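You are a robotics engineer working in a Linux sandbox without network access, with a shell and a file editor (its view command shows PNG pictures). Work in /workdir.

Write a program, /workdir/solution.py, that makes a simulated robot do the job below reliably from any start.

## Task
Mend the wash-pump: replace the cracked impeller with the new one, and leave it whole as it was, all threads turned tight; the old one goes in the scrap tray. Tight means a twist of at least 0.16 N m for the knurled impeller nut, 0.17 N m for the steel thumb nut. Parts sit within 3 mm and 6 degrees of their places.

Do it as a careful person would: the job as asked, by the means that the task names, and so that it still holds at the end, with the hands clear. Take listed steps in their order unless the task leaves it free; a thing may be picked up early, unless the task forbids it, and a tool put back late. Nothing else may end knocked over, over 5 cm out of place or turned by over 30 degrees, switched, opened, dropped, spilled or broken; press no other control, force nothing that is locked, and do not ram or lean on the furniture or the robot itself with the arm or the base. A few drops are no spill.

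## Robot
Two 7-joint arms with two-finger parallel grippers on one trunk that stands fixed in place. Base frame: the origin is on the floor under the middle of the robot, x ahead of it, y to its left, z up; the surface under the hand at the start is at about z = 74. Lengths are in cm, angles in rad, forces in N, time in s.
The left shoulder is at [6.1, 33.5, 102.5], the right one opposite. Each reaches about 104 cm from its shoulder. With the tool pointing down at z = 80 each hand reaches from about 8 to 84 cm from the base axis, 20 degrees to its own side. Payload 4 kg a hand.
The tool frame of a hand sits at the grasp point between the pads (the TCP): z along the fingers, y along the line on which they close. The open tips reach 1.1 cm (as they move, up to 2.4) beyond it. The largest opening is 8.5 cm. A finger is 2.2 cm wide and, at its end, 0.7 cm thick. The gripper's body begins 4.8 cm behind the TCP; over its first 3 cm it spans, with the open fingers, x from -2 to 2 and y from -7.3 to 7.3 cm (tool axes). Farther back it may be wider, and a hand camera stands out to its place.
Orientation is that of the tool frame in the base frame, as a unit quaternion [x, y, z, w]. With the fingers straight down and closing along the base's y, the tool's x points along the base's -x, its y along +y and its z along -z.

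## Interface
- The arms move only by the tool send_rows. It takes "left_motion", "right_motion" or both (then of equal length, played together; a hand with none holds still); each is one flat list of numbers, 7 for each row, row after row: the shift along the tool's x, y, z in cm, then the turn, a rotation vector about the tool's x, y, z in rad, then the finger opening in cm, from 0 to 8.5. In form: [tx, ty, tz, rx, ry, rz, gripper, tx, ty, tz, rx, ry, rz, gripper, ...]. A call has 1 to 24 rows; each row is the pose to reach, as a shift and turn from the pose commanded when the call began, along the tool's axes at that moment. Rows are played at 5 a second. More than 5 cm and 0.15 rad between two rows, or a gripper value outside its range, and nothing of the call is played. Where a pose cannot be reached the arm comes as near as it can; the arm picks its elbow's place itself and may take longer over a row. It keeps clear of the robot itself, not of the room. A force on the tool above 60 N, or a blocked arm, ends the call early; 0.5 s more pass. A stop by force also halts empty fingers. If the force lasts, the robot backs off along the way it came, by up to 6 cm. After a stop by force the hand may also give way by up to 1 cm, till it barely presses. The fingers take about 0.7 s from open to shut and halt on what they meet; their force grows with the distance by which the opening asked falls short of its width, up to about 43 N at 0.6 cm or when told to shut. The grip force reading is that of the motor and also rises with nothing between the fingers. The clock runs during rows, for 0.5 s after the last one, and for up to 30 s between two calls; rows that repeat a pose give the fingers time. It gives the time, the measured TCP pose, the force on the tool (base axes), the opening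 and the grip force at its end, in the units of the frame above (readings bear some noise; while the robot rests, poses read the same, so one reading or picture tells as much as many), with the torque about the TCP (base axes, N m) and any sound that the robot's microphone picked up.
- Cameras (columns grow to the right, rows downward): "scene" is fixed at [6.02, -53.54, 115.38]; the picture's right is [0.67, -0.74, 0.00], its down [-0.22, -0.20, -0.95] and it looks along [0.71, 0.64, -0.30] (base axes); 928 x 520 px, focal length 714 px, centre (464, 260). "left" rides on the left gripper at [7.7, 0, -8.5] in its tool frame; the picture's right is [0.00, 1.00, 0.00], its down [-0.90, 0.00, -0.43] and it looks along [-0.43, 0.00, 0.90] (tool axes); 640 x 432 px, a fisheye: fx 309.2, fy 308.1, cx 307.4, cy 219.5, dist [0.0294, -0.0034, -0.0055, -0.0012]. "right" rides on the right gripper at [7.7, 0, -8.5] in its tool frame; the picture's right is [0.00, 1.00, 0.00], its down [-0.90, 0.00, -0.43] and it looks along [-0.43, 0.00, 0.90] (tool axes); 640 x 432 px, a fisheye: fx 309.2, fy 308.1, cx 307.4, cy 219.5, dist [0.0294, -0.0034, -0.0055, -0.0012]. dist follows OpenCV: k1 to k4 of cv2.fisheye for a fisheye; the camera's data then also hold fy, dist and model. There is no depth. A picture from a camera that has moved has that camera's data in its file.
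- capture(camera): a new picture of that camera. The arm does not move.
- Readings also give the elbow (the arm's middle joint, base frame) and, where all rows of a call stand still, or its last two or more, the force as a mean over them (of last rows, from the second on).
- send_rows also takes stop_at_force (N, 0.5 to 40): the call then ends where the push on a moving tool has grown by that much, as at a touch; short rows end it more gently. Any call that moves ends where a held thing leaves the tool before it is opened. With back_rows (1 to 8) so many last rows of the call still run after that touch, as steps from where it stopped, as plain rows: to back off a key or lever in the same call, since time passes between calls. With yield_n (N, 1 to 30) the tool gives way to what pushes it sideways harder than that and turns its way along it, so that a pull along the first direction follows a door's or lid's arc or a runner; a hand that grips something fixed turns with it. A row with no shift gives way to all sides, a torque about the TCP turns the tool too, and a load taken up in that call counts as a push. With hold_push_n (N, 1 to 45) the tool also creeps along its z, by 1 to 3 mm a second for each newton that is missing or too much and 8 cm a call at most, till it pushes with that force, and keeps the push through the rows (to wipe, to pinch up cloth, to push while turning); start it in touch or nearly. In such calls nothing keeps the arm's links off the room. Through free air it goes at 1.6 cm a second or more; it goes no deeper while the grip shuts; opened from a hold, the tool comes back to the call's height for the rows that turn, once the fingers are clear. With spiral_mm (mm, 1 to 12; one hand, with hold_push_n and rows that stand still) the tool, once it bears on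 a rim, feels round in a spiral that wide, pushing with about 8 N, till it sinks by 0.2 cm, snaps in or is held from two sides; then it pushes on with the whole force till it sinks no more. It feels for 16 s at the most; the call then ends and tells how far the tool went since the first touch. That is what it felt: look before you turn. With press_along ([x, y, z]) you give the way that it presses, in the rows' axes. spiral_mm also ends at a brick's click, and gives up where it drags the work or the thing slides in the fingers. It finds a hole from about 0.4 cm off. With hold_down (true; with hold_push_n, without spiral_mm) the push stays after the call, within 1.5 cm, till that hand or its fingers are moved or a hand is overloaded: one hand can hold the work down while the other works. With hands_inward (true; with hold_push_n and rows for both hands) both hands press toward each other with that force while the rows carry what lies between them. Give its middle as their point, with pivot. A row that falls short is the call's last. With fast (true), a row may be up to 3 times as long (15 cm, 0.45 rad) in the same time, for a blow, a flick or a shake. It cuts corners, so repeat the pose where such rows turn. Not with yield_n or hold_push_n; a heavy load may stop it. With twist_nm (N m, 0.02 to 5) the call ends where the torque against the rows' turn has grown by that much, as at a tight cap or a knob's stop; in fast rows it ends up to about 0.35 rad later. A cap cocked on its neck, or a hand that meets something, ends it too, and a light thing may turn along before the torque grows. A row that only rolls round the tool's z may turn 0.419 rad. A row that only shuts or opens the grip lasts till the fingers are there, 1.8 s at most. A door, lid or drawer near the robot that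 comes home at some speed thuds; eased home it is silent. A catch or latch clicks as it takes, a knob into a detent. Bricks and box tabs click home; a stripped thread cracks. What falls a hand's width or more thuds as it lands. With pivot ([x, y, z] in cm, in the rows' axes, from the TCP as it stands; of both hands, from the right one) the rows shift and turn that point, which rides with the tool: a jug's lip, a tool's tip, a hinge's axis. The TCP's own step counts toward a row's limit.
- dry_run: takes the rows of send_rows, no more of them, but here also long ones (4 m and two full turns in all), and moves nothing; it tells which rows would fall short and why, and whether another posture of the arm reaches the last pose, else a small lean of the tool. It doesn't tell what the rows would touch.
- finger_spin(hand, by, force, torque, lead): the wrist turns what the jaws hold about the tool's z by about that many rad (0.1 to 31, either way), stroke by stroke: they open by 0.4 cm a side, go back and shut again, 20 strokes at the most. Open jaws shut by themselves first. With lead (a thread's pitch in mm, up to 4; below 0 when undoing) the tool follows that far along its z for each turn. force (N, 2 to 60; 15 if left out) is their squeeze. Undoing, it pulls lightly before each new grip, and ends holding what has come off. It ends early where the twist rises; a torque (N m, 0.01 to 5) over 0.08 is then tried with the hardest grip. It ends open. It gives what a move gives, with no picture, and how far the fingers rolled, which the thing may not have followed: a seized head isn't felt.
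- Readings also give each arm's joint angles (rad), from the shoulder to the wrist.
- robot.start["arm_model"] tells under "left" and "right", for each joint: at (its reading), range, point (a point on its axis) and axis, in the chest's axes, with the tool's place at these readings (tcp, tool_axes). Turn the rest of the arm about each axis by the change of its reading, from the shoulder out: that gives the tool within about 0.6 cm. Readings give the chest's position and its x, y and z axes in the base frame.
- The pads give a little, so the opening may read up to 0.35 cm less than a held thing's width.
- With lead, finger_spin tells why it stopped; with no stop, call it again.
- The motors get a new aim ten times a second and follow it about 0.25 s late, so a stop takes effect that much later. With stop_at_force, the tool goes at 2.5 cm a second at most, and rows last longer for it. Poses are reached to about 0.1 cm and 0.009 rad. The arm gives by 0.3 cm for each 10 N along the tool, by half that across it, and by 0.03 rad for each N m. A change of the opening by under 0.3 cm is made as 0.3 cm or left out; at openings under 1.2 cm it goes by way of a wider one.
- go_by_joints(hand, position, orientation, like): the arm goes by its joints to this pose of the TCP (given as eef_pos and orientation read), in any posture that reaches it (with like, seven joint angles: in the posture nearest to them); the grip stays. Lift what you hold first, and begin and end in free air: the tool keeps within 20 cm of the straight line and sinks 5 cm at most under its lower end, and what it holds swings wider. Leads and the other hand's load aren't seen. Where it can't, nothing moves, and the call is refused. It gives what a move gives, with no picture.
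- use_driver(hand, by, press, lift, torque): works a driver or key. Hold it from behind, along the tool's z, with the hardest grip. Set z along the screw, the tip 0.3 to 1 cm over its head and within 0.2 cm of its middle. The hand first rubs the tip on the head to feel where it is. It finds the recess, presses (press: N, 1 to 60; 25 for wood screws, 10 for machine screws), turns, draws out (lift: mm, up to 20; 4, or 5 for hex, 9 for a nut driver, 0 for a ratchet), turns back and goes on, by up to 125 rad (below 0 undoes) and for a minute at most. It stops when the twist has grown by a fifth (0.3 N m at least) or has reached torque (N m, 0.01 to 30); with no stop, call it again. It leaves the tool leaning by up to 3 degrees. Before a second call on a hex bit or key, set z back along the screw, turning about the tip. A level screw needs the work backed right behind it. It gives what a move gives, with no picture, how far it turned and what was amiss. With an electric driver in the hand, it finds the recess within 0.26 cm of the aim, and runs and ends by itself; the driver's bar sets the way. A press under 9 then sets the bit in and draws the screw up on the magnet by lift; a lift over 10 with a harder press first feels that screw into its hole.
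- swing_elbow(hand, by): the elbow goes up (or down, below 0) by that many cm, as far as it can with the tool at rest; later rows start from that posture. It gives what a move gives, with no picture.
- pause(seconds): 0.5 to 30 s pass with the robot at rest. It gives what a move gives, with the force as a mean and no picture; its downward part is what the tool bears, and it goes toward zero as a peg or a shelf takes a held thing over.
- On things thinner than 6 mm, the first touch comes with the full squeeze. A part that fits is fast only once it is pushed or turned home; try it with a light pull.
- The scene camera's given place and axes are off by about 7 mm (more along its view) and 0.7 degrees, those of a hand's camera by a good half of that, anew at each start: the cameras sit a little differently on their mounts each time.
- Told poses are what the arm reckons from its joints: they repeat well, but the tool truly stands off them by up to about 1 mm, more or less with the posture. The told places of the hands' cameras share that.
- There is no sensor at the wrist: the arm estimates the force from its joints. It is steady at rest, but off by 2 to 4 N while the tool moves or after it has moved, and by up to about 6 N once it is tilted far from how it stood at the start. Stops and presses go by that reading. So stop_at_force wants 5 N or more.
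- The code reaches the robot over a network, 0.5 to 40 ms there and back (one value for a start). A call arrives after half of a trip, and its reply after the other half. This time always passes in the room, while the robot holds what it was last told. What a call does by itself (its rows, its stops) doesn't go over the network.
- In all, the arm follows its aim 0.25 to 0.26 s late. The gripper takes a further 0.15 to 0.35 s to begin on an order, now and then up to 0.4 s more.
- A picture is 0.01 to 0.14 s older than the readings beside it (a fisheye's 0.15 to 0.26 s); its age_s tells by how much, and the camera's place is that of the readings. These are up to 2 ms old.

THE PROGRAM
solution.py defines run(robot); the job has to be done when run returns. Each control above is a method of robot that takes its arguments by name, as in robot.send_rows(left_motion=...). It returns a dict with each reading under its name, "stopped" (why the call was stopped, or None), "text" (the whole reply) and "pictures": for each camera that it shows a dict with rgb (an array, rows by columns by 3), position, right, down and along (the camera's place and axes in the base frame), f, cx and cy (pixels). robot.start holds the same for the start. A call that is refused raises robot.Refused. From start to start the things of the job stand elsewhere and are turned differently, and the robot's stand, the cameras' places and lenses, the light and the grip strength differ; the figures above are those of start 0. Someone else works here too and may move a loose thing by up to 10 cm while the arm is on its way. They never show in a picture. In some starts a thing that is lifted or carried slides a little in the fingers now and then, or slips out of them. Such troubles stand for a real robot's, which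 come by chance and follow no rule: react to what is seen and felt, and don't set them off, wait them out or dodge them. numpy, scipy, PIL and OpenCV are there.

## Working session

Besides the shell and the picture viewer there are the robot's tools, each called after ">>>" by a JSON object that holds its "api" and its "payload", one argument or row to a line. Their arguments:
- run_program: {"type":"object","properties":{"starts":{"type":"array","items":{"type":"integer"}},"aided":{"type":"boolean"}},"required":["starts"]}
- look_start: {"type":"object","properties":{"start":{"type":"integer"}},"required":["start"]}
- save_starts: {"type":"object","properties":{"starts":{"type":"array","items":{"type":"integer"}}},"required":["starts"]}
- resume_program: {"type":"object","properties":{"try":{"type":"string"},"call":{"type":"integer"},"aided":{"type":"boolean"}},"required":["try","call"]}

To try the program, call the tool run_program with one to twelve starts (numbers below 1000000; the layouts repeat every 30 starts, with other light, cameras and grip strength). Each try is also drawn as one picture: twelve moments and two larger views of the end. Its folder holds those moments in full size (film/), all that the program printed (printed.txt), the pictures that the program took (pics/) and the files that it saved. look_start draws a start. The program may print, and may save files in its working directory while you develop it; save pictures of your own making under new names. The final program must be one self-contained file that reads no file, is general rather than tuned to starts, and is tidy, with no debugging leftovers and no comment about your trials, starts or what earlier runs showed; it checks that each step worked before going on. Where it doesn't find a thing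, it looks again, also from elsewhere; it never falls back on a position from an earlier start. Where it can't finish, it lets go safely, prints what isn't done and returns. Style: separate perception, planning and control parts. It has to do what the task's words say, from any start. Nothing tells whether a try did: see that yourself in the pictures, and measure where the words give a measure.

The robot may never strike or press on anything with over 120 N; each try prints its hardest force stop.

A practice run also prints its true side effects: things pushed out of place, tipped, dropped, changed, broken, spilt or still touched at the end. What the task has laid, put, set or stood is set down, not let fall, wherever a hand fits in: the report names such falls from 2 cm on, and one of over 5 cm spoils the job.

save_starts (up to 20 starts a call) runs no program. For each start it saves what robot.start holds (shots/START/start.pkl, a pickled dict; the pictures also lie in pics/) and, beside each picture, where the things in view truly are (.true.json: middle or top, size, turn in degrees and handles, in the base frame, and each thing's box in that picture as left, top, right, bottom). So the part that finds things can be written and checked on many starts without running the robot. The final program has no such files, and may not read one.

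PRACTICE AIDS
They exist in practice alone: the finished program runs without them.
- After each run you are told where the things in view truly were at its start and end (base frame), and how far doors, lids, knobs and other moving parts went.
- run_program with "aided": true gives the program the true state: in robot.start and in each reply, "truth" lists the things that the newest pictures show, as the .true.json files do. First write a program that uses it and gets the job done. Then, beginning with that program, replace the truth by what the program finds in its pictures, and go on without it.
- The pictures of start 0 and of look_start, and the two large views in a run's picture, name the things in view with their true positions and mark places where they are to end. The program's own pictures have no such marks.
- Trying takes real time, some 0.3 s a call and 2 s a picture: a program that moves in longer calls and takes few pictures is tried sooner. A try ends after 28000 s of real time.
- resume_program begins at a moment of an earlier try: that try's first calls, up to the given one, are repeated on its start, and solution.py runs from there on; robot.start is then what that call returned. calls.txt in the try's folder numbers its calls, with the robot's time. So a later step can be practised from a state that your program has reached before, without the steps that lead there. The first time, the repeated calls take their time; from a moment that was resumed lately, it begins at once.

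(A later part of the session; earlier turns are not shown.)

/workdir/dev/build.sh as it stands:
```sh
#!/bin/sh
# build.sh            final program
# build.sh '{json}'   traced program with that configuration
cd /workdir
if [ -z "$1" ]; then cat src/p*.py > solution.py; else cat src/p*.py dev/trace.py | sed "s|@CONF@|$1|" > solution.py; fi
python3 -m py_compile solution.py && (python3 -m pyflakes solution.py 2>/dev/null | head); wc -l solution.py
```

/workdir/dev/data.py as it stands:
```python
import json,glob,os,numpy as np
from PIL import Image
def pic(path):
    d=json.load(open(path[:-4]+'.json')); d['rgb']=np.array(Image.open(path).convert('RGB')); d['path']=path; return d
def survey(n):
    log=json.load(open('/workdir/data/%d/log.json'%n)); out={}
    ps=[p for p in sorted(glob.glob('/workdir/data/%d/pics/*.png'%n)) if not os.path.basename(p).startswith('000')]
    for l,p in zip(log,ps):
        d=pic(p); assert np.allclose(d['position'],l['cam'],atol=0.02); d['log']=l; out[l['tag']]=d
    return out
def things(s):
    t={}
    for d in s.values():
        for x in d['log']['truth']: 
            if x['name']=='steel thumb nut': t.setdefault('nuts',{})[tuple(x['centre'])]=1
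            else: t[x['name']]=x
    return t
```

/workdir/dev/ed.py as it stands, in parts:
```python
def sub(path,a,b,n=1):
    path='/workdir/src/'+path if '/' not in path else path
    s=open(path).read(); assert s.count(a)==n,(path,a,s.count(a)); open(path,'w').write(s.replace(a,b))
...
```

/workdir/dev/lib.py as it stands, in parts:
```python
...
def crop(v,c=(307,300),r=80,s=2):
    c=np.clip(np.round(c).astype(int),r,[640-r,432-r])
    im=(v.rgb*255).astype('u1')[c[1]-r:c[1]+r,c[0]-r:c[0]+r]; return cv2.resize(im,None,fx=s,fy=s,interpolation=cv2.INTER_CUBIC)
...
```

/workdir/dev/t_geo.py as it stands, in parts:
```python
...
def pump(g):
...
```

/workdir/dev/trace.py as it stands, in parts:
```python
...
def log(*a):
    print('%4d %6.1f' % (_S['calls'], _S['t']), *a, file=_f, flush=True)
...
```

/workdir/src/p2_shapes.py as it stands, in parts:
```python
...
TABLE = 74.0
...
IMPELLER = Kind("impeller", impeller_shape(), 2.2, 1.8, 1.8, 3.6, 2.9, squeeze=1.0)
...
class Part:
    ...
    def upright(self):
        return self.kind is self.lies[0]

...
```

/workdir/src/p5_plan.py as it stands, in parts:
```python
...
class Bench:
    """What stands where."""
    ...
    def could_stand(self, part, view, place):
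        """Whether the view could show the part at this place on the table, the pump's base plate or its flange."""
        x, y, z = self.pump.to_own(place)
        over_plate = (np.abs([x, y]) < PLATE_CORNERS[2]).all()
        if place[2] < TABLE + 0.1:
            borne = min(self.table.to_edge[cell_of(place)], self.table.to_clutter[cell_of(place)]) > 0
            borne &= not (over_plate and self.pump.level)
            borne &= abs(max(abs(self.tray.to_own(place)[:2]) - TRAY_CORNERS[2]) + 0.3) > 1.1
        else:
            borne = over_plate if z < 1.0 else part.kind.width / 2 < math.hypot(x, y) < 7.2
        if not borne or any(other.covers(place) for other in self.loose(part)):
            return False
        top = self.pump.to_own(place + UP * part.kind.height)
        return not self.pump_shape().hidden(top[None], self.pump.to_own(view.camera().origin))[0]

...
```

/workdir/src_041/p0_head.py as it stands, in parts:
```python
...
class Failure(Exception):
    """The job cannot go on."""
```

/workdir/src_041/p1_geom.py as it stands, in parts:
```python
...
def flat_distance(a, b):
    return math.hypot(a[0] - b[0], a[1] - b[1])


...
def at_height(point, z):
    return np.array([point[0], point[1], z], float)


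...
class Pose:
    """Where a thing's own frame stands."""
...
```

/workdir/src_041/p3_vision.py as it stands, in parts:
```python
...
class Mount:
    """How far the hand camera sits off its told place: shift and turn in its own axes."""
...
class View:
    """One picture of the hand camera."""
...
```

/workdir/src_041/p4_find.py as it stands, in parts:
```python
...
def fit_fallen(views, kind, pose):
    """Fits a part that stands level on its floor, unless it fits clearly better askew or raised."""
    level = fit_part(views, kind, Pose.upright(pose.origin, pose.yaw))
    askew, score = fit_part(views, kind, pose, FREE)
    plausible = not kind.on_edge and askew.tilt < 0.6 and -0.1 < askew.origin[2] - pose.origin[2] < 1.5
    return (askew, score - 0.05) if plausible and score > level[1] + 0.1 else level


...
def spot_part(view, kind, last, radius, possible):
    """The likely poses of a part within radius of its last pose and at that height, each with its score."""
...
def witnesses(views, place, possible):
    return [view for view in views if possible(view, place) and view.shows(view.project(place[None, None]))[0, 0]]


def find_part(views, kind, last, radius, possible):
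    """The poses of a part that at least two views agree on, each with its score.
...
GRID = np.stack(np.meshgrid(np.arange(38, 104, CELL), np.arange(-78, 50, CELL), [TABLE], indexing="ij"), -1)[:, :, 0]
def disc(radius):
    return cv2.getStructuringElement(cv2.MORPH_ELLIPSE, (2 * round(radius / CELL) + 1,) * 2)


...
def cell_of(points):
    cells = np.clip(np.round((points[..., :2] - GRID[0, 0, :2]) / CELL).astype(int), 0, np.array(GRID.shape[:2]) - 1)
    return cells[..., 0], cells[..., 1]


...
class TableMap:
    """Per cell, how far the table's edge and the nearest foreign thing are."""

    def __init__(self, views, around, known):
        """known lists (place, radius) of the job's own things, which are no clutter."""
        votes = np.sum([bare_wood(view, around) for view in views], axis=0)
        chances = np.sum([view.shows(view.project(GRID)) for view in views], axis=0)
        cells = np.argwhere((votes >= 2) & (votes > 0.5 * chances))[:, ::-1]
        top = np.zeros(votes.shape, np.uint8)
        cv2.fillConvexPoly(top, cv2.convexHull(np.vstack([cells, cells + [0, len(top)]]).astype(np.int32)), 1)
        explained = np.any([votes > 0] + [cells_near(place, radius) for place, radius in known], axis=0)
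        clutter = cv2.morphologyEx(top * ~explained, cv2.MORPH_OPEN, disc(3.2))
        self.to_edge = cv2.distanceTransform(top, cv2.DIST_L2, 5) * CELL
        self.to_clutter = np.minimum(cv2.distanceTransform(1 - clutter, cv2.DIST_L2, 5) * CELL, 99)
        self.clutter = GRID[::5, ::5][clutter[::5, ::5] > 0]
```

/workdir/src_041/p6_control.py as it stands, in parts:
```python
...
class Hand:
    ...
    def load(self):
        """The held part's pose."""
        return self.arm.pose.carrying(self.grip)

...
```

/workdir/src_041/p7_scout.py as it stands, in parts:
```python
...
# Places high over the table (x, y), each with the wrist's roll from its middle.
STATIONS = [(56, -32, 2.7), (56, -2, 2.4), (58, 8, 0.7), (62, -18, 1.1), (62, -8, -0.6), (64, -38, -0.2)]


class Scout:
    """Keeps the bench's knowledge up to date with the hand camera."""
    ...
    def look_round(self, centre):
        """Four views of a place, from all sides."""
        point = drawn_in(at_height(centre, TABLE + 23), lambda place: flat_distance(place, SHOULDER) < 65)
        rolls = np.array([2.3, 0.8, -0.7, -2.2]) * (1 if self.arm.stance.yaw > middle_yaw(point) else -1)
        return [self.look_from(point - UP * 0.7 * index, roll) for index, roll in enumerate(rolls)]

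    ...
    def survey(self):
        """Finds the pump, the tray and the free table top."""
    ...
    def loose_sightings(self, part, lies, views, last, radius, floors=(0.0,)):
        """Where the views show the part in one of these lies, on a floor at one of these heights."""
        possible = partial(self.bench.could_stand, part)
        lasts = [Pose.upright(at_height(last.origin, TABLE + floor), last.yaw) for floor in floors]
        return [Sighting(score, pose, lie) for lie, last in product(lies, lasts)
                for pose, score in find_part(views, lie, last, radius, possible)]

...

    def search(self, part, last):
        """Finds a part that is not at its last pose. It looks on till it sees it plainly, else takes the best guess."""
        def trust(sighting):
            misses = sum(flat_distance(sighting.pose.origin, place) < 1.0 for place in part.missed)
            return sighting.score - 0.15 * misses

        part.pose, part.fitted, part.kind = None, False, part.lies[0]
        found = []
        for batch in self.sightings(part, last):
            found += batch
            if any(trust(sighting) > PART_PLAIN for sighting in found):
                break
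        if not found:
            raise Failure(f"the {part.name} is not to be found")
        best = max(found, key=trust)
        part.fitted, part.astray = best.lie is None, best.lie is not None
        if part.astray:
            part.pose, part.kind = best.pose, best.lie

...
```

View /workdir/my/a132.png

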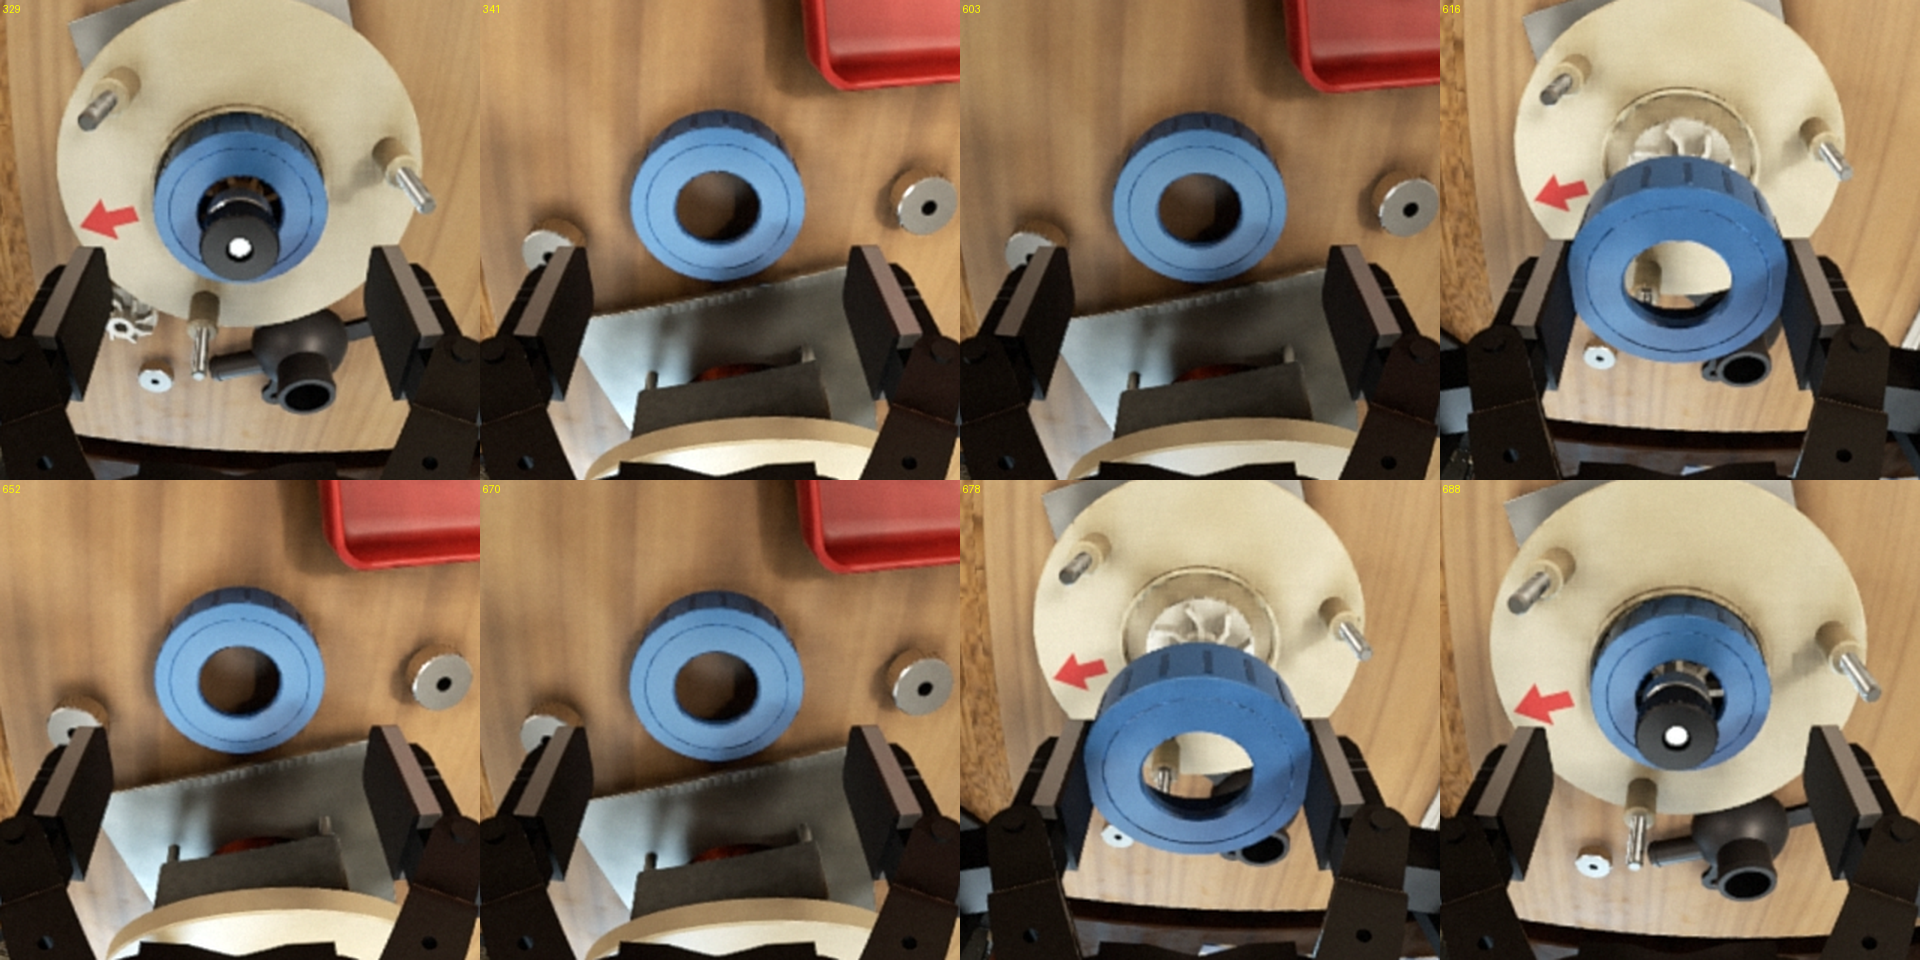

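```bash
cd /workdir; python3 - <<'EOF'
exec(open('/workdir/dev/ed.py').read())
sub('p4_find.py','''    """Per cell, how far the table's edge and the nearest foreign thing are."""
''','''    """Per cell, how far the table's edge and the nearest foreign thing are, and whether a part may lie there.

    Glare can hide a corner of the table: nothing is put down in it, but parts are looked for there too.
    """
''')
sub('p4_find.py','''        self.clutter = GRID[::5, ::5][clutter[::5, ::5] > 0]
''','''        self.clutter = GRID[::5, ::5][clutter[::5, ::5] > 0]
        wider = cv2.dilate(top, disc(1.6))
        self.may_bear = np.outer(wider.any(1), wider.any(0)) & (clutter == 0)
''')
sub('p5_plan.py','''            borne = min(self.table.to_edge[cell_of(place)], self.table.to_clutter[cell_of(place)]) > 0
            borne &= not (over_plate and self.pump.level)
''','''            borne = self.table.may_bear[cell_of(place)] and not (over_plate and self.pump.level)
''')
sub('p7_scout.py','''    def search(self, part, last):
''','''    def comb_table(self, part):
        """Looks at the table closely, patch by patch, till something is seen that may be the part."""
        for patch in (Pose.upright([x, y, TABLE]) for x, y in PATCHES):
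            found = self.loose_sightings(part, part.lies, self.look_round(patch.origin), patch, 18.0)
            if found:
                return found
        raise Failure(f"the {part.name} is not to be found")

    def search(self, part, last):
''')
sub('p7_scout.py','''        if not found:
            raise Failure(f"the {part.name} is not to be found")
        best = max(found, key=trust)
''','''        best = max(found or self.comb_table(part), key=trust)
''')
sub('p7_scout.py','''            if not found:
                raise Failure("the new impeller is not to be seen")
''','''            found = found or self.comb_table(spare)
''')
sub('p7_scout.py','''(64, -38, -0.2)]
''','''(64, -38, -0.2)]
PATCHES = [(60, -42), (72, -28), (58, -18), (72, -4), (60, 8)]
''')
EOF
git diff --no-index --stat src_041 src | tail -5; grep -n "^PART_REACH\|^REST_PLACE\|def drawn_in" -A1 src/*.py; sed -n '/def drawn_in/,/^$/p' src/p5_plan.py; cat dev/trace.py | head -90
```

```text
src/p5_plan.py:10:PART_REACH = 70.5
src/p5_plan.py-11-ROLL_RANGE = 2.7            # to either side of the middle yaw
--
src/p5_plan.py:84:def drawn_in(point, good):
src/p5_plan.py-85-    """The point, moved level toward the shoulder till good(point) holds."""
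--
src/p6_control.py:8:REST_PLACE = np.array([46.0, -32.0, TABLE + 38])
src/p6_control.py-9-
def drawn_in(point, good):
    """The point, moved level toward the shoulder till good(point) holds."""
    places = (point - outward(point) * distance for distance in np.arange(0.0, 30.0, 0.5))
    return next(filter(good, places), point)



# ---- development only ----
import os, pickle, time, json, functools
_T0 = time.time(); _S = {'calls': 0, 'truth': {}, 't': 0.0, 'pics': 0}
_f = open('trace.txt', 'w'); _r = open('rows.txt', 'w')
def log(*a):
    print('%4d %6.1f' % (_S['calls'], _S['t']), *a, file=_f, flush=True)
def _r2(v, n=2): return '[' + ' '.join('%.*f' % (n, x) for x in v) + ']'
class _Robot:
    def __init__(s, robot): s._r = robot; s.start = robot.start; s.Refused = robot.Refused
    def __getattr__(s, name):
        def call(**k):
            if _S['t'] > _CONF.get('tmax', 2700) or time.time() - _T0 > _CONF.get('rmax', 7500): raise TimeoutError('dev limit')
            r = getattr(s._r, name)(**k); _S['calls'] += 1
            if name == 'capture':
                _S['pics'] += 1
                log('  pic', _S['pics'])
                if 'truth' in r: _S['truth'] = r['truth']
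                return r
            _S['t'] = r['t']; m = k.get('right_motion', [])
            if 'truth' in r: _S['truth'] = r['truth']
            print(_S['calls'], r['t'], name, len(m) // 7, _r2(m[-7:]), k.get('stop_at_force', ''), 'p', r['right_eef_pos'], 'F', r['right_wrist_force'], 'M', r['right_moment'], 'op', r['right_opening'], r['right_grip_force'], 'q', _r2(r['right_joint angles']).replace(' ', ','), (r['stopped'] or '')[:70], ' '.join(l for l in r['text'].split('\n') if 'sound' in l or 'heard' in l or 'short' in l)[:150], file=_r, flush=True)
            return r
        return call
_NAMES = {'steel thumb nut': 'steel thumb nut', 'cover': 'pump cover', 'pump': 'wash pump motor'}
def _true(part, near):
    name = part.name if 'impeller' in part.name else _NAMES.get(part.kind.name, part.kind.name)
    c = [t for t in _S['truth'] if t.get('name') == name and 'centre' in t]
    if not c: return ''
    t = min(c, key=lambda t: flat_distance(t['centre'], near))
    return 'true %s %d/%d' % (t['centre'], t.get('yaw', 0), t.get('tilt', 0))
def _fmt(x):
    if isinstance(x, Part): return x.name
    if isinstance(x, Pose): return 'P%s %.1f/%.1f' % (_r2(x.origin), math.degrees(x.yaw), math.degrees(x.tilt))
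    if isinstance(x, Stance): return 'S(%.2f %.2f%s)' % (x.yaw, x.slant, ' shy' * x.shy)
    if isinstance(x, np.ndarray): return _r2(x.ravel()[:6])
    if isinstance(x, (float, np.floating)): return '%.3f' % x
    if isinstance(x, tuple): return ' '.join(map(_fmt, x))
    if isinstance(x, (View, list, dict)) or callable(x): return ''
    return str(x)
def _hook(cls, name, extra=None):
    f = getattr(cls, name)
    def g(self, *a, **k):
        part = self.part if isinstance(self, Hand) else None
        try: out = f(self, *a, **k)
        except Exception as e:
            log('!', name, _fmt(a), repr(e)[:150]); raise
        log(name, _fmt(a), '->', _fmt(out), extra(self, part, *a) if extra else '')
        return out
    setattr(cls, name, g)
def _hand(h, part, *a):
    part = h.part or part or next((x for x in a if isinstance(x, Part)), None); r = h.arm.reading
    return 'p%s F%s op %s %s %s' % (r['right_eef_pos'], r['right_wrist_force'], r['right_opening'], r['right_grip_force'], ('turns %.2f ' % part.turns if part.kind.lead else '') + _true(part, h.arm.position) if part else '')
for _n in ('close_on', 'heave', 'unburden', 'lift', 'lower_onto', 'turn_nut', 'pulls_free', 'measure_twist', 'back_off'): _hook(Hand, _n, _hand)
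for _n in ('study_pump', 'track_pump'): _hook(Scout, _n, lambda s, *a: _fmt(s.bench.pump) + ' ' + _true(Part(PUMP, [0, 0, 0]), s.bench.pump.origin) + (' mount ' + _r2(s.arm.mount.error, 3) if len(a) == 1 else ''))
for _n in ('sees_standing', 'search', 'seat_score'): _hook(Scout, _n, lambda s, _, part, *a: _fmt(part.pose) + ' lie %d ' % part.lies.index(part.kind) + _true(part, s.arm.position))
for _n in ('seek_tray', 'track_tray'): _hook(Scout, _n, lambda s, *a: _fmt(s.bench.tray))
for _n in ('check_round', 'slide_seen', 'sees_in_tray', 'hover_over', 'hover_at_seat'): _hook(Scout, _n)
for _n in ('swing_elbow', 'unwind'): _hook(Arm, _n, lambda a, *k: '%s %s' % (a.reading['right_elbow'], a.reading['right_joint angles']))
for _n in ('carry_pump', 'tip_over', 'put_down', 'recover'): _hook(Mechanic, _n)
for _n in ('fitting_stance', 'tipping_place', 'pump_stance', 'scrap_stance'): _hook(Bench, _n)
_fit = fit_shape
def fit_shape(views, shape, pose, freedom, *a, **k):
    out = _fit(views, shape, pose, freedom, *a, **k)
    import sys
    who = sys._getframe(1).f_code.co_name
    if who not in ('<listcomp>', 'best_fit', 'calibrate_on', 'find_part', 'fit_part', 'spot_part', 'seat_score'):
        log('  fit', who, 'score %.2f' % out[1], 'moved', _r2(out[0].origin - pose.origin), '%.1f' % math.degrees(wrap(out[0].yaw - pose.yaw)))
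    return out
_cal = calibrate_on
def calibrate_on(*a):
    out = _cal(*a); log('  calibrate', _fmt(out)); return out
_print = print
def _pose(p): return None if p is None else (p.origin, p.axes)
def _unpose(p): return None if p is None else Pose(*p)
def _save(m, index):
    b = m.bench
    pickle.dump(dict(index=index, mount=m.arm.mount.error, asked=m.arm.asked_opening, pump=_pose(b.pump), tray=_pose(b.tray), home=_pose(m.home), table=b.table and vars(b.table),
                     parts=[(p.fitted, p.turns, _pose(p.pose), b.berths.get(p)) for p in b.parts], calls=_S['calls']), open('state_%02d.pkl' % index, 'wb'))
def _load(m, path):
    d = pickle.load(open(path, 'rb')); b = m.bench
    m.arm.mount.error = d['mount']; m.arm.asked_opening = d['asked']; b.pump = _unpose(d['pump']); b.tray = _unpose(d['tray']); m.home = _unpose(d['home'])
    b.table = TableMap.__new__(TableMap); vars(b.table).update(d['table'])
    for p, (fitted, turns, pose, berth) in zip(b.parts, d['parts']):
        p.fitted, p.turns, p.pose = fitted, turns, _unpose(pose)
        if berth is not None: b.berths[p] = berth
    _S['calls'] = d['calls']
    return d['index']
_CONF = json.loads('@CONF@')bash: git: command not found
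```

```bash
cd /workdir; ls data | tr '\n' ' '; cat > dev/t_spare.py <<'EOF'
exec(open('/workdir/dev/lib.py').read())
import pickle
from multiprocessing import Pool
D=pickle.load(open('/workdir/my/maps.pkl','rb'))
def work(s):
    cv2.setNumThreads(1)
    d=D[s]
    if d['score']<0.5: return None
    m=Mount(); m.error=d['mount']; V=[View(pic(p),8.5,m) for p in d['ps']]
    b=Bench(); b.pump=Pose(*d['pump']); b.tray=Pose(*d['tray'])
    b.table=TableMap(V,d['pump'][0],[(d['pump'][0],13.0),(d['tray'][0],10.0)])
    try: t=things(survey(s%30)).get('new impeller',{}).get('centre')
    except Exception as e: t=None
    f=find_part(V,IMPELLER,Pose.upright(at_height(b.pump.origin,TABLE),b.pump.yaw),34.0,partial(b.could_stand,b.new_impeller))
    good=[sc for p,sc in f if t and flat_distance(p.origin,t)<1]; bad=[(p.origin[:2].round(1).tolist(),round(sc,2)) for p,sc in f if not(t and flat_distance(p.origin,t)<1)]
    return f"{s}:{'' if b.pump.level else 'T'}{max(good,default=0):.2f}{bad if bad else ''}"
with Pool(2) as p: print(' '.join(filter(None,p.map(work,sorted(D)))))
EOF
time OMP_NUM_THREADS=1 OPENBLAS_NUM_THREADS=1 python3 dev/t_spare.py
```

```text
0 1 10 11 12 13 14 15 16 17 18 19 2 20 21 22 23 24 25 26 27 28 29 3 4 5 6 7 8 9 0:T0.00 1:0.75 2:0.69 3:T0.00 4:0.71 5:0.65 6:T0.60 7:T0.00 8:T0.00 10:0.62 11:0.71 12:0.63 13:0.64 14:0.70 15:0.60 17:0.68 21:0.64 24:0.68 25:0.67 26:0.69 28:0.67 31:0.72 39:0.71 47:0.65 48:T0.00 51:0.67 52:T0.56 53:0.73 54:0.60 55:0.70 57:T0.00 59:T0.00 120:T0.00 121:0.67 122:0.69 123:T0.00 124:0.56 125:0.66 126:T0.55 127:T0.00 128:T0.00 129:0.67 130:0.61 131:0.67 132:0.61 133:0.64 134:0.68 135:0.62 137:0.00 138:T0.00 140:T0.00 141:0.67 142:T0.65 143:0.68
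real	0m48.981s
user	1m30.892s
sys	0m1.027s
```

```bash
cd /workdir; cat > dev/t_137.py <<'EOF'
exec(open('/workdir/dev/lib.py').read())
import pickle
d=pickle.load(open('/workdir/my/maps.pkl','rb'))[137]
ps=sorted(glob.glob(f'/workdir/runs/041_start137/pics/*_right.png'))[1:]
m=Mount(); m.error=d['mount']; V=[View(pic(p),8.5,m) for p in ps]
b=Bench(); b.pump=Pose(*d['pump']); b.tray=Pose(*d['tray'])
b.table=TableMap(V[:6],d['pump'][0],[(d['pump'][0],13.0),(d['tray'][0],10.0)])
possible=partial(b.could_stand,b.new_impeller); true=Pose.upright([54.5,-36.7,74.0])
for vs,r in ((V[:6],34.),(V[6:],45.)):
    print(fit_fallen(witnesses(vs,true.origin,possible),IMPELLER,true)[1])
    for lie in b.new_impeller.lies:
        print([(p.origin.round(1).tolist(),round(s,2)) for p,s in find_part(vs,lie,b.pump,r,possible)])
EOF
python3 dev/t_137.py; sed -n 90,140p dev/trace.py; cat dev/q_watch.py | head -20
```

```text
0.5425497136378495
[]
[]
0.5452774626998557
[]
[]
_CONF = json.loads('@CONF@')
_steps = Mechanic.steps
def _dev_steps(m):
    if _CONF.get('probe'): exec(open(_CONF['probe']).read(), globals())
    steps = _steps(m); first = 0
    if _CONF.get('state') and m.arm.reading['t'] > 1: first = _load(m, _CONF['state'])
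    m._index = first; m._names = [s[0] for s in steps]
    return steps[first:_CONF.get('last', 99) + 1]
Mechanic.steps = _dev_steps
_persist = Mechanic.persist
def _dev_persist(m, action, part):
    _save(m, m._index); log('== STEP', m._index, m._names[m._index], '(%d s)' % (time.time() - _T0)); m._index += 1
    return _persist(m, action, part)
Mechanic.persist = _dev_persist
_run = run
def run(robot):
    _S['truth'] = robot.start.get('truth', [])
    try: _run(_Robot(robot))
    except TimeoutError: print('DEV LIMIT')
    finally: log('== END (%d s)' % (time.time() - _T0))
_fp = fit_part
def fit_part(views, kind, pose, *a):
    out = _fp(views, kind, pose, *a)
    import sys
    who = sys._getframe(1).f_code.co_name
    if who not in ('find_part', 'fit_fallen'): log('  fit', who, 'score %.2f' % out[1], 'moved', _r2(out[0].origin - pose.origin), '%.1f' % math.degrees(wrap(out[0].yaw - pose.yaw)))
    return out
_fpart = find_part
def find_part(views, kind, last, *a):
    out = _fpart(views, kind, last, *a); seen = []
    for p, s in sorted(out, key=lambda o: -o[1]):
        if all(flat_distance(p.origin, q) > 1 for q in seen): seen.append(p.origin); log('  found', 'h%.1f' % kind.height, kind.leans[0], _fmt((p, s)))
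    return out
_look0 = Arm._play
def _play(self, *a, **k):
    out = _look0(self, *a, **k)
    now = [(t['name'][:9], t['centre'], t.get('yaw'), t.get('tilt')) for t in _S['truth'] if t.get('name') in ('diffuser ring', 'pump cover', 'wash pump motor')]
    if now != _S.get('watch'): log('WATCH', *sorted(now)); _S['watch'] = now
    return out
Arm._play = _play
```

```bash
cd /workdir; cat > dev/t_spare2.py <<'EOF'
exec(open('/workdir/dev/lib.py').read())
import pickle
from multiprocessing import Pool
D=pickle.load(open('/workdir/my/maps.pkl','rb'))
def near(views,place,k):
    d=np.array([np.linalg.norm(v.told.origin-place) for v in views])
    return [v for v,x in zip(views,d) if x<=k*np.sort(d)[1]]
def work(s):
    cv2.setNumThreads(1)
    d=D[s]
    if d['score']<0.5: return []
    m=Mount(); m.error=d['mount']; V=[View(pic(p),8.5,m) for p in d['ps']]
    b=Bench(); b.pump=Pose(*d['pump']); b.tray=Pose(*d['tray'])
    b.table=TableMap(V,d['pump'][0],[(d['pump'][0],13.0),(d['tray'][0],10.0)])
    t=things(survey(s%30)).get('new impeller',{}).get('centre'); possible=partial(b.could_stand,b.new_impeller); out=[]
    for view in V:
        for pose,score in spot_part(view,IMPELLER,Pose.upright(at_height(b.pump.origin,TABLE)),34.,possible):
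            if score>0.45:
                see=witnesses(V,pose.origin,possible)
                if len(see)>1:
                    r=[fit_fallen(x,IMPELLER,pose) for x in (see,near(see,pose.origin,1.25),near(see,pose.origin,1.1))]
                    out.append((s,bool(t and flat_distance(r[0][0].origin,t)<1),b.pump.level,score,*[x[1] for x in r]))
    return out
with Pool(2) as p: R=sum(p.map(work,sorted(D)),[])
R=np.array(R,float)
for k in (4,5,6):
    g=sorted((round(R[(R[:,0]==s)&(R[:,1]==1)][:,k].max(),2),int(s)) for s in set(R[(R[:,1]==1)&(R[:,2]==1)][:,0]))
    print(k,'true lowest',g[:7],'median',g[len(g)//2][0],'false highest',np.sort(R[R[:,1]==0][:,k])[::-1][:6].round(2),(R[:,1]==0).sum())
print('false single',np.sort(R[R[:,1]==0][:,3])[::-1][:6].round(2))
EOF
time OMP_NUM_THREADS=1 OPENBLAS_NUM_THREADS=1 python3 dev/t_spare2.py
```

```text
4 true lowest [(np.float64(0.54), 137), (np.float64(0.56), 124), (np.float64(0.6), 54), (np.float64(0.61), 15), (np.float64(0.61), 130), (np.float64(0.62), 10), (np.float64(0.62), 132)] median 0.67 false highest [0.3  0.28 0.24 0.06] 4
5 true lowest [(np.float64(0.54), 137), (np.float64(0.57), 54), (np.float64(0.58), 130), (np.float64(0.59), 124), (np.float64(0.6), 15), (np.float64(0.62), 10), (np.float64(0.62), 12)] median 0.67 false highest [0.26 0.22 0.18 0.06] 4
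6 true lowest [(np.float64(0.59), 124), (np.float64(0.59), 137), (np.float64(0.6), 15), (np.float64(0.6), 54), (np.float64(0.61), 130), (np.float64(0.62), 12), (np.float64(0.62), 21)] median 0.69 false highest [0.28 0.24 0.2  0.06] 4
false single [0.69 0.48 0.46 0.46]
real	1m6.193s
user	2m8.184s
sys	0m0.797s
```

```bash
cd /workdir; dev/build.sh '{"last":1}'
```

```text
2224 solution.py
```

>>> {"api": "run_program", "payload": {
  "starts": [137],
  "aided": true
}}

```text
start 137: the program ran to its end; ended at 115 s after 73 calls; force stops 0; side effects: none; picture: runs/042_start137/film.png
truly, at the start (base frame, cm): wash pump motor middle [65.4, -9.0, 80.0], turned -106.0 degrees; new impeller middle [54.7, -36.7, 74.9], turned -101.0 degrees; diffuser ring middle [65.4, -9.0, 82.6], turned -106.0 degrees; pump cover middle [65.7, -9.0, 86.2], turned -106.0 degrees; steel thumb nut middle [71.0, -10.6, 84.9], turned -106.0 degrees; steel thumb nut middle [64.1, -3.3, 84.9], turned -106.0 degrees; steel thumb nut middle [61.2, -12.9, 84.9], turned -106.0 degrees; scrap top [64.3, 12.0, 74.4], turned -118.0 degrees; scrap tray middle [64.3, 12.0, 75.4], turned -118.0 degrees
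truly, at the end (base frame, cm): wash pump motor middle [64.3, -9.4, 80.0], turned -107.0 degrees; new impeller middle [54.7, -36.7, 74.9], turned -101.0 degrees; diffuser ring middle [64.3, -9.4, 82.6], turned -107.0 degrees; pump cover middle [64.5, -9.5, 86.2], turned -107.0 degrees; steel thumb nut middle [69.8, -11.0, 84.9], turned -107.0 degrees; steel thumb nut middle [62.9, -3.7, 84.9], turned -107.0 degrees; steel thumb nut middle [60.0, -13.4, 84.9], turned -107.0 degrees; scrap top [64.3, 12.0, 74.4], turned -118.0 degrees
truly, parts that move: white mailer tuck flap turns from 90 (shut) to 0 (open) degrees: -0 at the start, -0 to -0 on the way, -0 at the end; white mailer left lid wing turns from 90 (shut) to 0 (open) degrees: 0 at the start, 0 to 0 on the way, 0 at the end
The pump is mended.
```

```bash
cd /workdir; dev/build.sh; r=$(ls -d runs/*_start137 | tail -1); echo $r; grep -v " pic " $r/trace.txt | cut -c1-170 | tail -30
```

```text
2102 solution.py
runs/042_start137
   0    0.0 == STEP 0 look over the table (0 s)
   3    8.0 unwind [46.00 -32.00 112.00] 2.600 -> None [14.7, -34.29, 143.6] [-0.084, 0.213, -0.138, 1.381, 0.03, 1.553, 2.782]
  21   31.9   calibrate P[65.32 -9.01 74.00] 163.4/0.0 0.642
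  21   31.9 study_pump  -> None P[65.32 -9.01 74.00] 163.4/0.0 true [65.4, -9.0, 80.0] -106/0 mount [-0.017 0.033 -0.164 0.005 0.002 0.003]
  21   31.9 seek_tray  -> None P[64.30 12.19 74.00] 61.2/0.0
  21   31.9 == STEP 1 make room for the work (28 s)
  21   31.9   found h1.8 -0.7 P[54.46 -36.72 74.00] 163.4/0.0 0.554
  21   31.9 pump_stance [63.60 -9.60 74.00] -> S(-2.75 0.68) 
  24   39.7   fit track_pump score 0.64 moved [-0.11 0.02 0.00] 0.1
  24   39.7 track_pump  -> True P[65.21 -8.99 74.00] 163.4/0.0 true [65.4, -9.0, 80.0] -106/0
  25   42.8 swing_elbow -12.000 -> None [24.5, -2.3, 124.5] [1.061, 1.004, 1.452, 1.499, -1.286, 1.23, 0.84]
  30   49.6 close_on pump P[65.21 -8.99 74.00] 163.4/0.0 -> None p[64.65, -9.34, 89.02] F[0.5, -2.0, 2.0] op 3.55 37.7 true [65.4, -9.0, 80.0] -106/0
  32   53.2 heave 75.000 -> None p[64.43, -9.21, 91.41] F[-1.5, 0.7, -25.1] op 3.55 38.5 true [65.3, -8.8, 82.4] -107/0
  38   59.9 unburden  -> None p[63.45, -9.75, 89.01] F[0.6, 2.9, -7.3] op 3.55 37.4 true [64.3, -9.4, 80.0] -106/0
  40   63.8 back_off  -> None p[63.3, -9.82, 92.46] F[1.3, 0.7, -0.8] op 5.36 0.1 true [64.3, -9.4, 80.0] -107/0
  42   68.3 swing_elbow 36.000 -> None [27.21, -23.59, 137.6] [0.44, 0.581, 0.093, 1.546, -0.099, 0.623, 0.089]
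  54   85.0   calibrate P[64.12 -9.43 74.00] 163.3/0.0 0.674
  54   85.0 study_pump  -> None P[64.12 -9.43 74.00] 163.3/0.0 true [64.3, -9.4, 80.0] -107/0 mount [-0.020 0.042 -0.176 0.006 0.003 0.002]
  54   85.0 carry_pump pump [63.60 -9.60 74.00] -> None 
  72  108.3   found h1.8 -0.7 P[54.48 -36.68 74.00] 163.3/0.0 0.558
  73  115.5 == END (155 s)
```

```bash
cd /workdir; cat > dev/q_comb.py <<'EOF'
def _fni(self):
    spare = self.bench.new_impeller
    for x, y in PATCHES:
        patch = Pose.upright([x, y, TABLE]); t0 = time.process_time()
        found = self.loose_sightings(spare, spare.lies, self.look_round(patch.origin), patch, 18.0)
        log('PATCH', x, y, len(found), '%.1f s' % (time.process_time() - t0))
    raise TimeoutError
Scout.find_new_impeller = _fni
EOF
dev/build.sh '{"last":1,"probe":"/workdir/dev/q_comb.py"}'
```

```text
2224 solution.py
```

>>> {"api": "run_program", "payload": {
  "starts": [137,136,124,57],
  "aided": true
}}

```text
start 137: the program ran to its end; ended at 112 s after 81 calls; force stops 0; side effects: none; picture: runs/043_start137/film.png
truly, at the start (base frame, cm): wash pump motor middle [65.4, -9.0, 80.0], turned -106.0 degrees; new impeller middle [54.7, -36.7, 74.9], turned -101.0 degrees; diffuser ring middle [65.4, -9.0, 82.6], turned -106.0 degrees; pump cover middle [65.7, -9.0, 86.2], turned -106.0 degrees; steel thumb nut middle [71.0, -10.6, 84.9], turned -106.0 degrees; steel thumb nut middle [64.1, -3.3, 84.9], turned -106.0 degrees; steel thumb nut middle [61.2, -12.9, 84.9], turned -106.0 degrees; scrap top [64.3, 12.0, 74.4], turned -118.0 degrees; scrap tray middle [64.3, 12.0, 75.4], turned -118.0 degrees
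truly, at the end (base frame, cm): wash pump motor middle [65.4, -9.0, 80.0], turned -106.0 degrees; new impeller middle [54.7, -36.7, 74.9], turned -101.0 degrees; diffuser ring middle [65.4, -9.0, 82.6], turned -106.0 degrees; pump cover middle [65.7, -9.0, 86.2], turned -106.0 degrees; steel thumb nut middle [71.0, -10.6, 84.9], turned -106.0 degrees; steel thumb nut middle [64.1, -3.3, 84.9], turned -106.0 degrees; steel thumb nut middle [61.2, -12.9, 84.9], turned -106.0 degrees; scrap top [64.3, 12.0, 74.4], turned -118.0 degrees; scrap tray middle [64.3, 12.0, 75.4], turned -118.0 degrees
truly, parts that move: white mailer tuck flap turns from 90 (shut) to 0 (open) degrees: -0 at the start, -0 to -0 on the way, -0 at the end
DEV LIMIT

start 136: the program ran to its end; ended at 125 s after 87 calls; force stops 0; side effects: none; picture: runs/043_start136/film.png
truly, at the start (base frame, cm): wash pump motor middle [74.4, -24.0, 80.0], turned -26.0 degrees; new impeller middle [82.2, -36.2, 74.9], turned -80.0 degrees; diffuser ring middle [74.4, -24.0, 82.6], turned -26.0 degrees; pump cover middle [74.5, -23.8, 86.2], turned -26.0 degrees; steel thumb nut middle [77.0, -18.8, 84.9], turned -26.0 degrees; steel thumb nut middle [68.6, -24.4, 84.9], turned -26.0 degrees; steel thumb nut middle [77.6, -28.9, 84.9], turned -26.0 degrees; scrap top [65.2, -3.4, 74.4], turned -72.0 degrees; scrap tray middle [65.2, -3.4, 75.4], turned -72.0 degrees
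truly, at the end (base frame, cm): wash pump motor middle [74.4, -24.0, 80.0], turned -26.0 degrees; new impeller middle [82.2, -36.2, 74.9], turned -80.0 degrees; diffuser ring middle [74.4, -24.0, 82.6], turned -26.0 degrees; pump cover middle [74.5, -23.8, 86.2], turned -26.0 degrees; steel thumb nut middle [77.0, -18.8, 84.9], turned -26.0 degrees; steel thumb nut middle [68.6, -24.4, 84.9], turned -26.0 degrees; steel thumb nut middle [77.6, -28.9, 84.9], turned -26.0 degrees; scrap top [65.2, -3.4, 74.4], turned -72.0 degrees; scrap tray middle [65.2, -3.4, 75.4], turned -72.0 degrees
DEV LIMIT

start 124: the program ran to its end; ended at 125 s after 87 calls; force stops 0; side effects: none; picture: runs/043_start124/film.png
truly, at the start (base frame, cm): wash pump motor middle [70.2, -17.2, 80.0], turned -123.0 degrees; new impeller middle [62.8, -41.9, 74.9], turned -107.0 degrees; diffuser ring middle [70.2, -17.2, 82.6], turned -123.0 degrees; pump cover middle [70.4, -17.3, 86.2], turned -123.0 degrees; steel thumb nut middle [75.0, -20.3, 84.9], turned -123.0 degrees; steel thumb nut middle [70.5, -11.4, 84.9], turned -123.0 degrees; steel thumb nut middle [65.0, -19.9, 84.9], turned -123.0 degrees; scrap top [74.5, 7.1, 74.4], turned -87.0 degrees; scrap tray middle [74.5, 7.1, 75.4], turned -87.0 degrees
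truly, at the end (base frame, cm): wash pump motor middle [70.2, -17.2, 80.0], turned -123.0 degrees; new impeller middle [62.8, -41.9, 74.9], turned -107.0 degrees; diffuser ring middle [70.2, -17.2, 82.6], turned -123.0 degrees; pump cover middle [70.4, -17.3, 86.2], turned -123.0 degrees; steel thumb nut middle [75.0, -20.3, 84.9], turned -123.0 degrees; steel thumb nut middle [70.5, -11.4, 84.9], turned -123.0 degrees; steel thumb nut middle [65.0, -19.9, 84.9], turned -123.0 degrees; scrap top [74.5, 7.1, 74.4], turned -87.0 degrees; scrap tray middle [74.5, 7.1, 75.4], turned -87.0 degrees; white mailer tuck flap middle [96.3, 12.0, 74.1], turned to -0.0 degrees (shut 90.0, open 0.0)
truly, parts that move: white mailer tuck flap turns from 90 (shut) to 0 (open) degrees: -0 at the start, -0 to -0 on the way, -0 at the end; white mailer left lid wing turns from 90 (shut) to 0 (open) degrees: 0 at the start, 0 to 0 on the way, 0 at the end
DEV LIMIT

start 57: the program ran to its end; ended at 110 s after 81 calls; force stops 0; side effects: none; picture: runs/043_start57/film.png
truly, at the start (base frame, cm): wash pump motor middle [68.2, -6.7, 81.1], turned -98.0 degrees; diffuser ring middle [68.3, -6.3, 83.7], turned -98.0 degrees; pump cover middle [68.6, -5.7, 87.2], turned -98.0 degrees; steel thumb nut middle [74.1, -6.7, 86.0], turned -98.0 degrees; steel thumb nut middle [66.1, -0.6, 85.1], turned -98.0 degrees; steel thumb nut middle [64.8, -10.4, 86.8], turned -98.0 degrees; scrap top [62.3, 11.6, 74.4], turned 29.0 degrees; scrap tray middle [62.3, 11.6, 75.4], turned 29.0 degrees
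truly, at the end (base frame, cm): wash pump motor middle [68.2, -6.7, 81.1], turned -98.0 degrees; diffuser ring middle [68.3, -6.3, 83.7], turned -98.0 degrees; pump cover middle [68.6, -5.7, 87.2], turned -98.0 degrees; steel thumb nut middle [74.1, -6.7, 86.0], turned -98.0 degrees; steel thumb nut middle [66.1, -0.6, 85.1], turned -98.0 degrees; steel thumb nut middle [64.8, -10.4, 86.8], turned -98.0 degrees; scrap top [62.3, 11.6, 74.4], turned 29.0 degrees; scrap tray middle [62.3, 11.6, 75.4], turned 29.0 degrees; wash pump leaflet middle [89.7, 8.2, 87.3], turned -93.0 degrees
DEV LIMIT
```

```bash
cd /workdir; dev/build.sh; for r in runs/043_*; do echo $r; grep "PATCH\|found" $r/trace.txt | cut -c1-120; done
```

```text
2102 solution.py
runs/043_start124
  39   64.0   found h1.8 -0.7 P[62.87 -41.95 74.00] 0.0/0.0 0.768
  39   64.0 PATCH 60 -42 4 1.7 s
  51   80.8   found h1.8 -0.7 P[62.86 -41.93 74.00] 0.0/0.0 0.662
  51   80.8 PATCH 72 -28 4 1.6 s
  63   96.2 PATCH 58 -18 0 0.7 s
  75  110.3 PATCH 72 -4 0 0.9 s
  87  124.7 PATCH 60 8 0 0.9 s
runs/043_start136
  39   62.8 PATCH 60 -42 0 0.8 s
  51   77.8   found h1.8 -0.7 P[82.18 -36.24 74.00] 0.0/0.0 0.646
  51   77.8 PATCH 72 -28 4 1.5 s
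  63   93.2 PATCH 58 -18 0 0.8 s
  75  108.9 PATCH 72 -4 0 0.9 s
  87  124.6 PATCH 60 8 0 0.9 s
runs/043_start137
  33   49.6   found h1.8 -0.7 P[54.57 -36.59 74.00] 0.0/0.0 0.680
  33   49.6 PATCH 60 -42 4 1.8 s
  45   66.7   found h1.8 -0.7 P[54.44 -36.59 74.00] 0.0/0.0 0.645
  45   66.7 PATCH 72 -28 4 1.6 s
  57   82.5 PATCH 58 -18 0 0.8 s
  69   97.0 PATCH 72 -4 0 0.8 s
  81  111.9 PATCH 60 8 0 0.8 s
runs/043_start57
  33   51.7 PATCH 60 -42 0 0.7 s
  45   66.3 PATCH 72 -28 0 0.9 s
  57   80.9 PATCH 58 -18 0 0.9 s
  69   95.2 PATCH 72 -4 0 0.8 s
  81  109.5 PATCH 60 8 0 0.9 s
```

```bash
cd /workdir; cp -r src src_043; ls -d runs/*_start8 runs/*_start38 runs/*_start68 runs/*_start98 runs/*_start128 2>/dev/null; cat runs/038_start128/printed.txt | cut -c1-150; ls runs/038_start128/pics | grep right.png | sed 's/_right.png//' | sort -n | tr '\n' ' '; cat dev/t_8.py | head -30; python3 - <<'EOF'
import sys; sys.path.insert(0,'/workdir/dev')
from data import *
t=things(survey(8)); 
for k in ('new impeller','wash pump motor'): print(t.get(k))
EOF
```

```text
runs/006_start8
runs/010_start8
runs/017_start8
runs/019_start38
runs/029_start38
runs/030_start8
runs/035_start8
runs/038_start128
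Stopped: something is stuck under the pump.
Not done: make room for the work; take off the thumb nut 1; take off the thumb nut 2; take off the thumb nut 3; take off the cover; take off the diffu
000 007 011 014 018 021 025 029 057 060 064 067 071 075 078 082 085 089 094 098 101 104 108 111 115 138 141 144 148 151 178 181 184 187 exec(open('/workdir/dev/lib.py').read()); exec(open('/workdir/dev/st.py').read())
run='017_start8'; m=runmount(run); cs=piccalls(run); print(cs)
L=[l for l in open('/workdir/runs/%s/trace.txt'%run) if ' study_pump' in l]
import re
ims=[]
for l in (L[0],L[1]):
    c=int(l.split()[0]); g=re.search(r'P\[(.*?)\] (.*?)/',l); P=Pose.upright([float(x) for x in g.group(1).split()],math.radians(float(g.group(2))))
    for v in runviews(run,[k for k in cs if k<=c][-4:],m): ims.append(crop(v,v.project(P.to_world([4,6,1.5])),55,3))
sheet(ims,4)
{'name': 'new impeller', 'centre': [63.4, -35.8, 76.1], 'size': [4.4, 4.2, 1.8], 'yaw': -55.0, 'tilt': 93, 'foot_top_z': [73.0, 79.2]}
{'name': 'wash pump motor', 'centre': [67.1, -29.1, 80.8], 'size': [15.6, 14.4, 11.9], 'yaw': -88.0, 'tilt': 7, 'foot_top_z': [73.9, 87.6]}
```

```bash
cd /workdir; ls runs/030_start8/pics runs/035_start8/pics runs/029_start38/pics | grep -c png; grep -h "true" runs/035_start8/trace.txt | cut -c1-200 | head -30; python3 - <<'EOF'
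from PIL import Image,ImageDraw
ns=[14,18,21,25,57,60,64,67,138,141,144,148]
W=Image.new('RGB',(4*480,3*400))
for i,n in enumerate(ns):
    a=Image.open(f'runs/038_start128/pics/{n:03d}_right.png').crop((137,40,477,323)).resize((480,400),Image.LANCZOS); ImageDraw.Draw(a).text((3,3),str(n),fill=(255,255,0)); W.paste(a,((i%4)*480,(i//4)*400))
W.save('my/a128.png')
EOF
```

```text
12grep: runs/035_start8/trace.txt: No such file or directory
```

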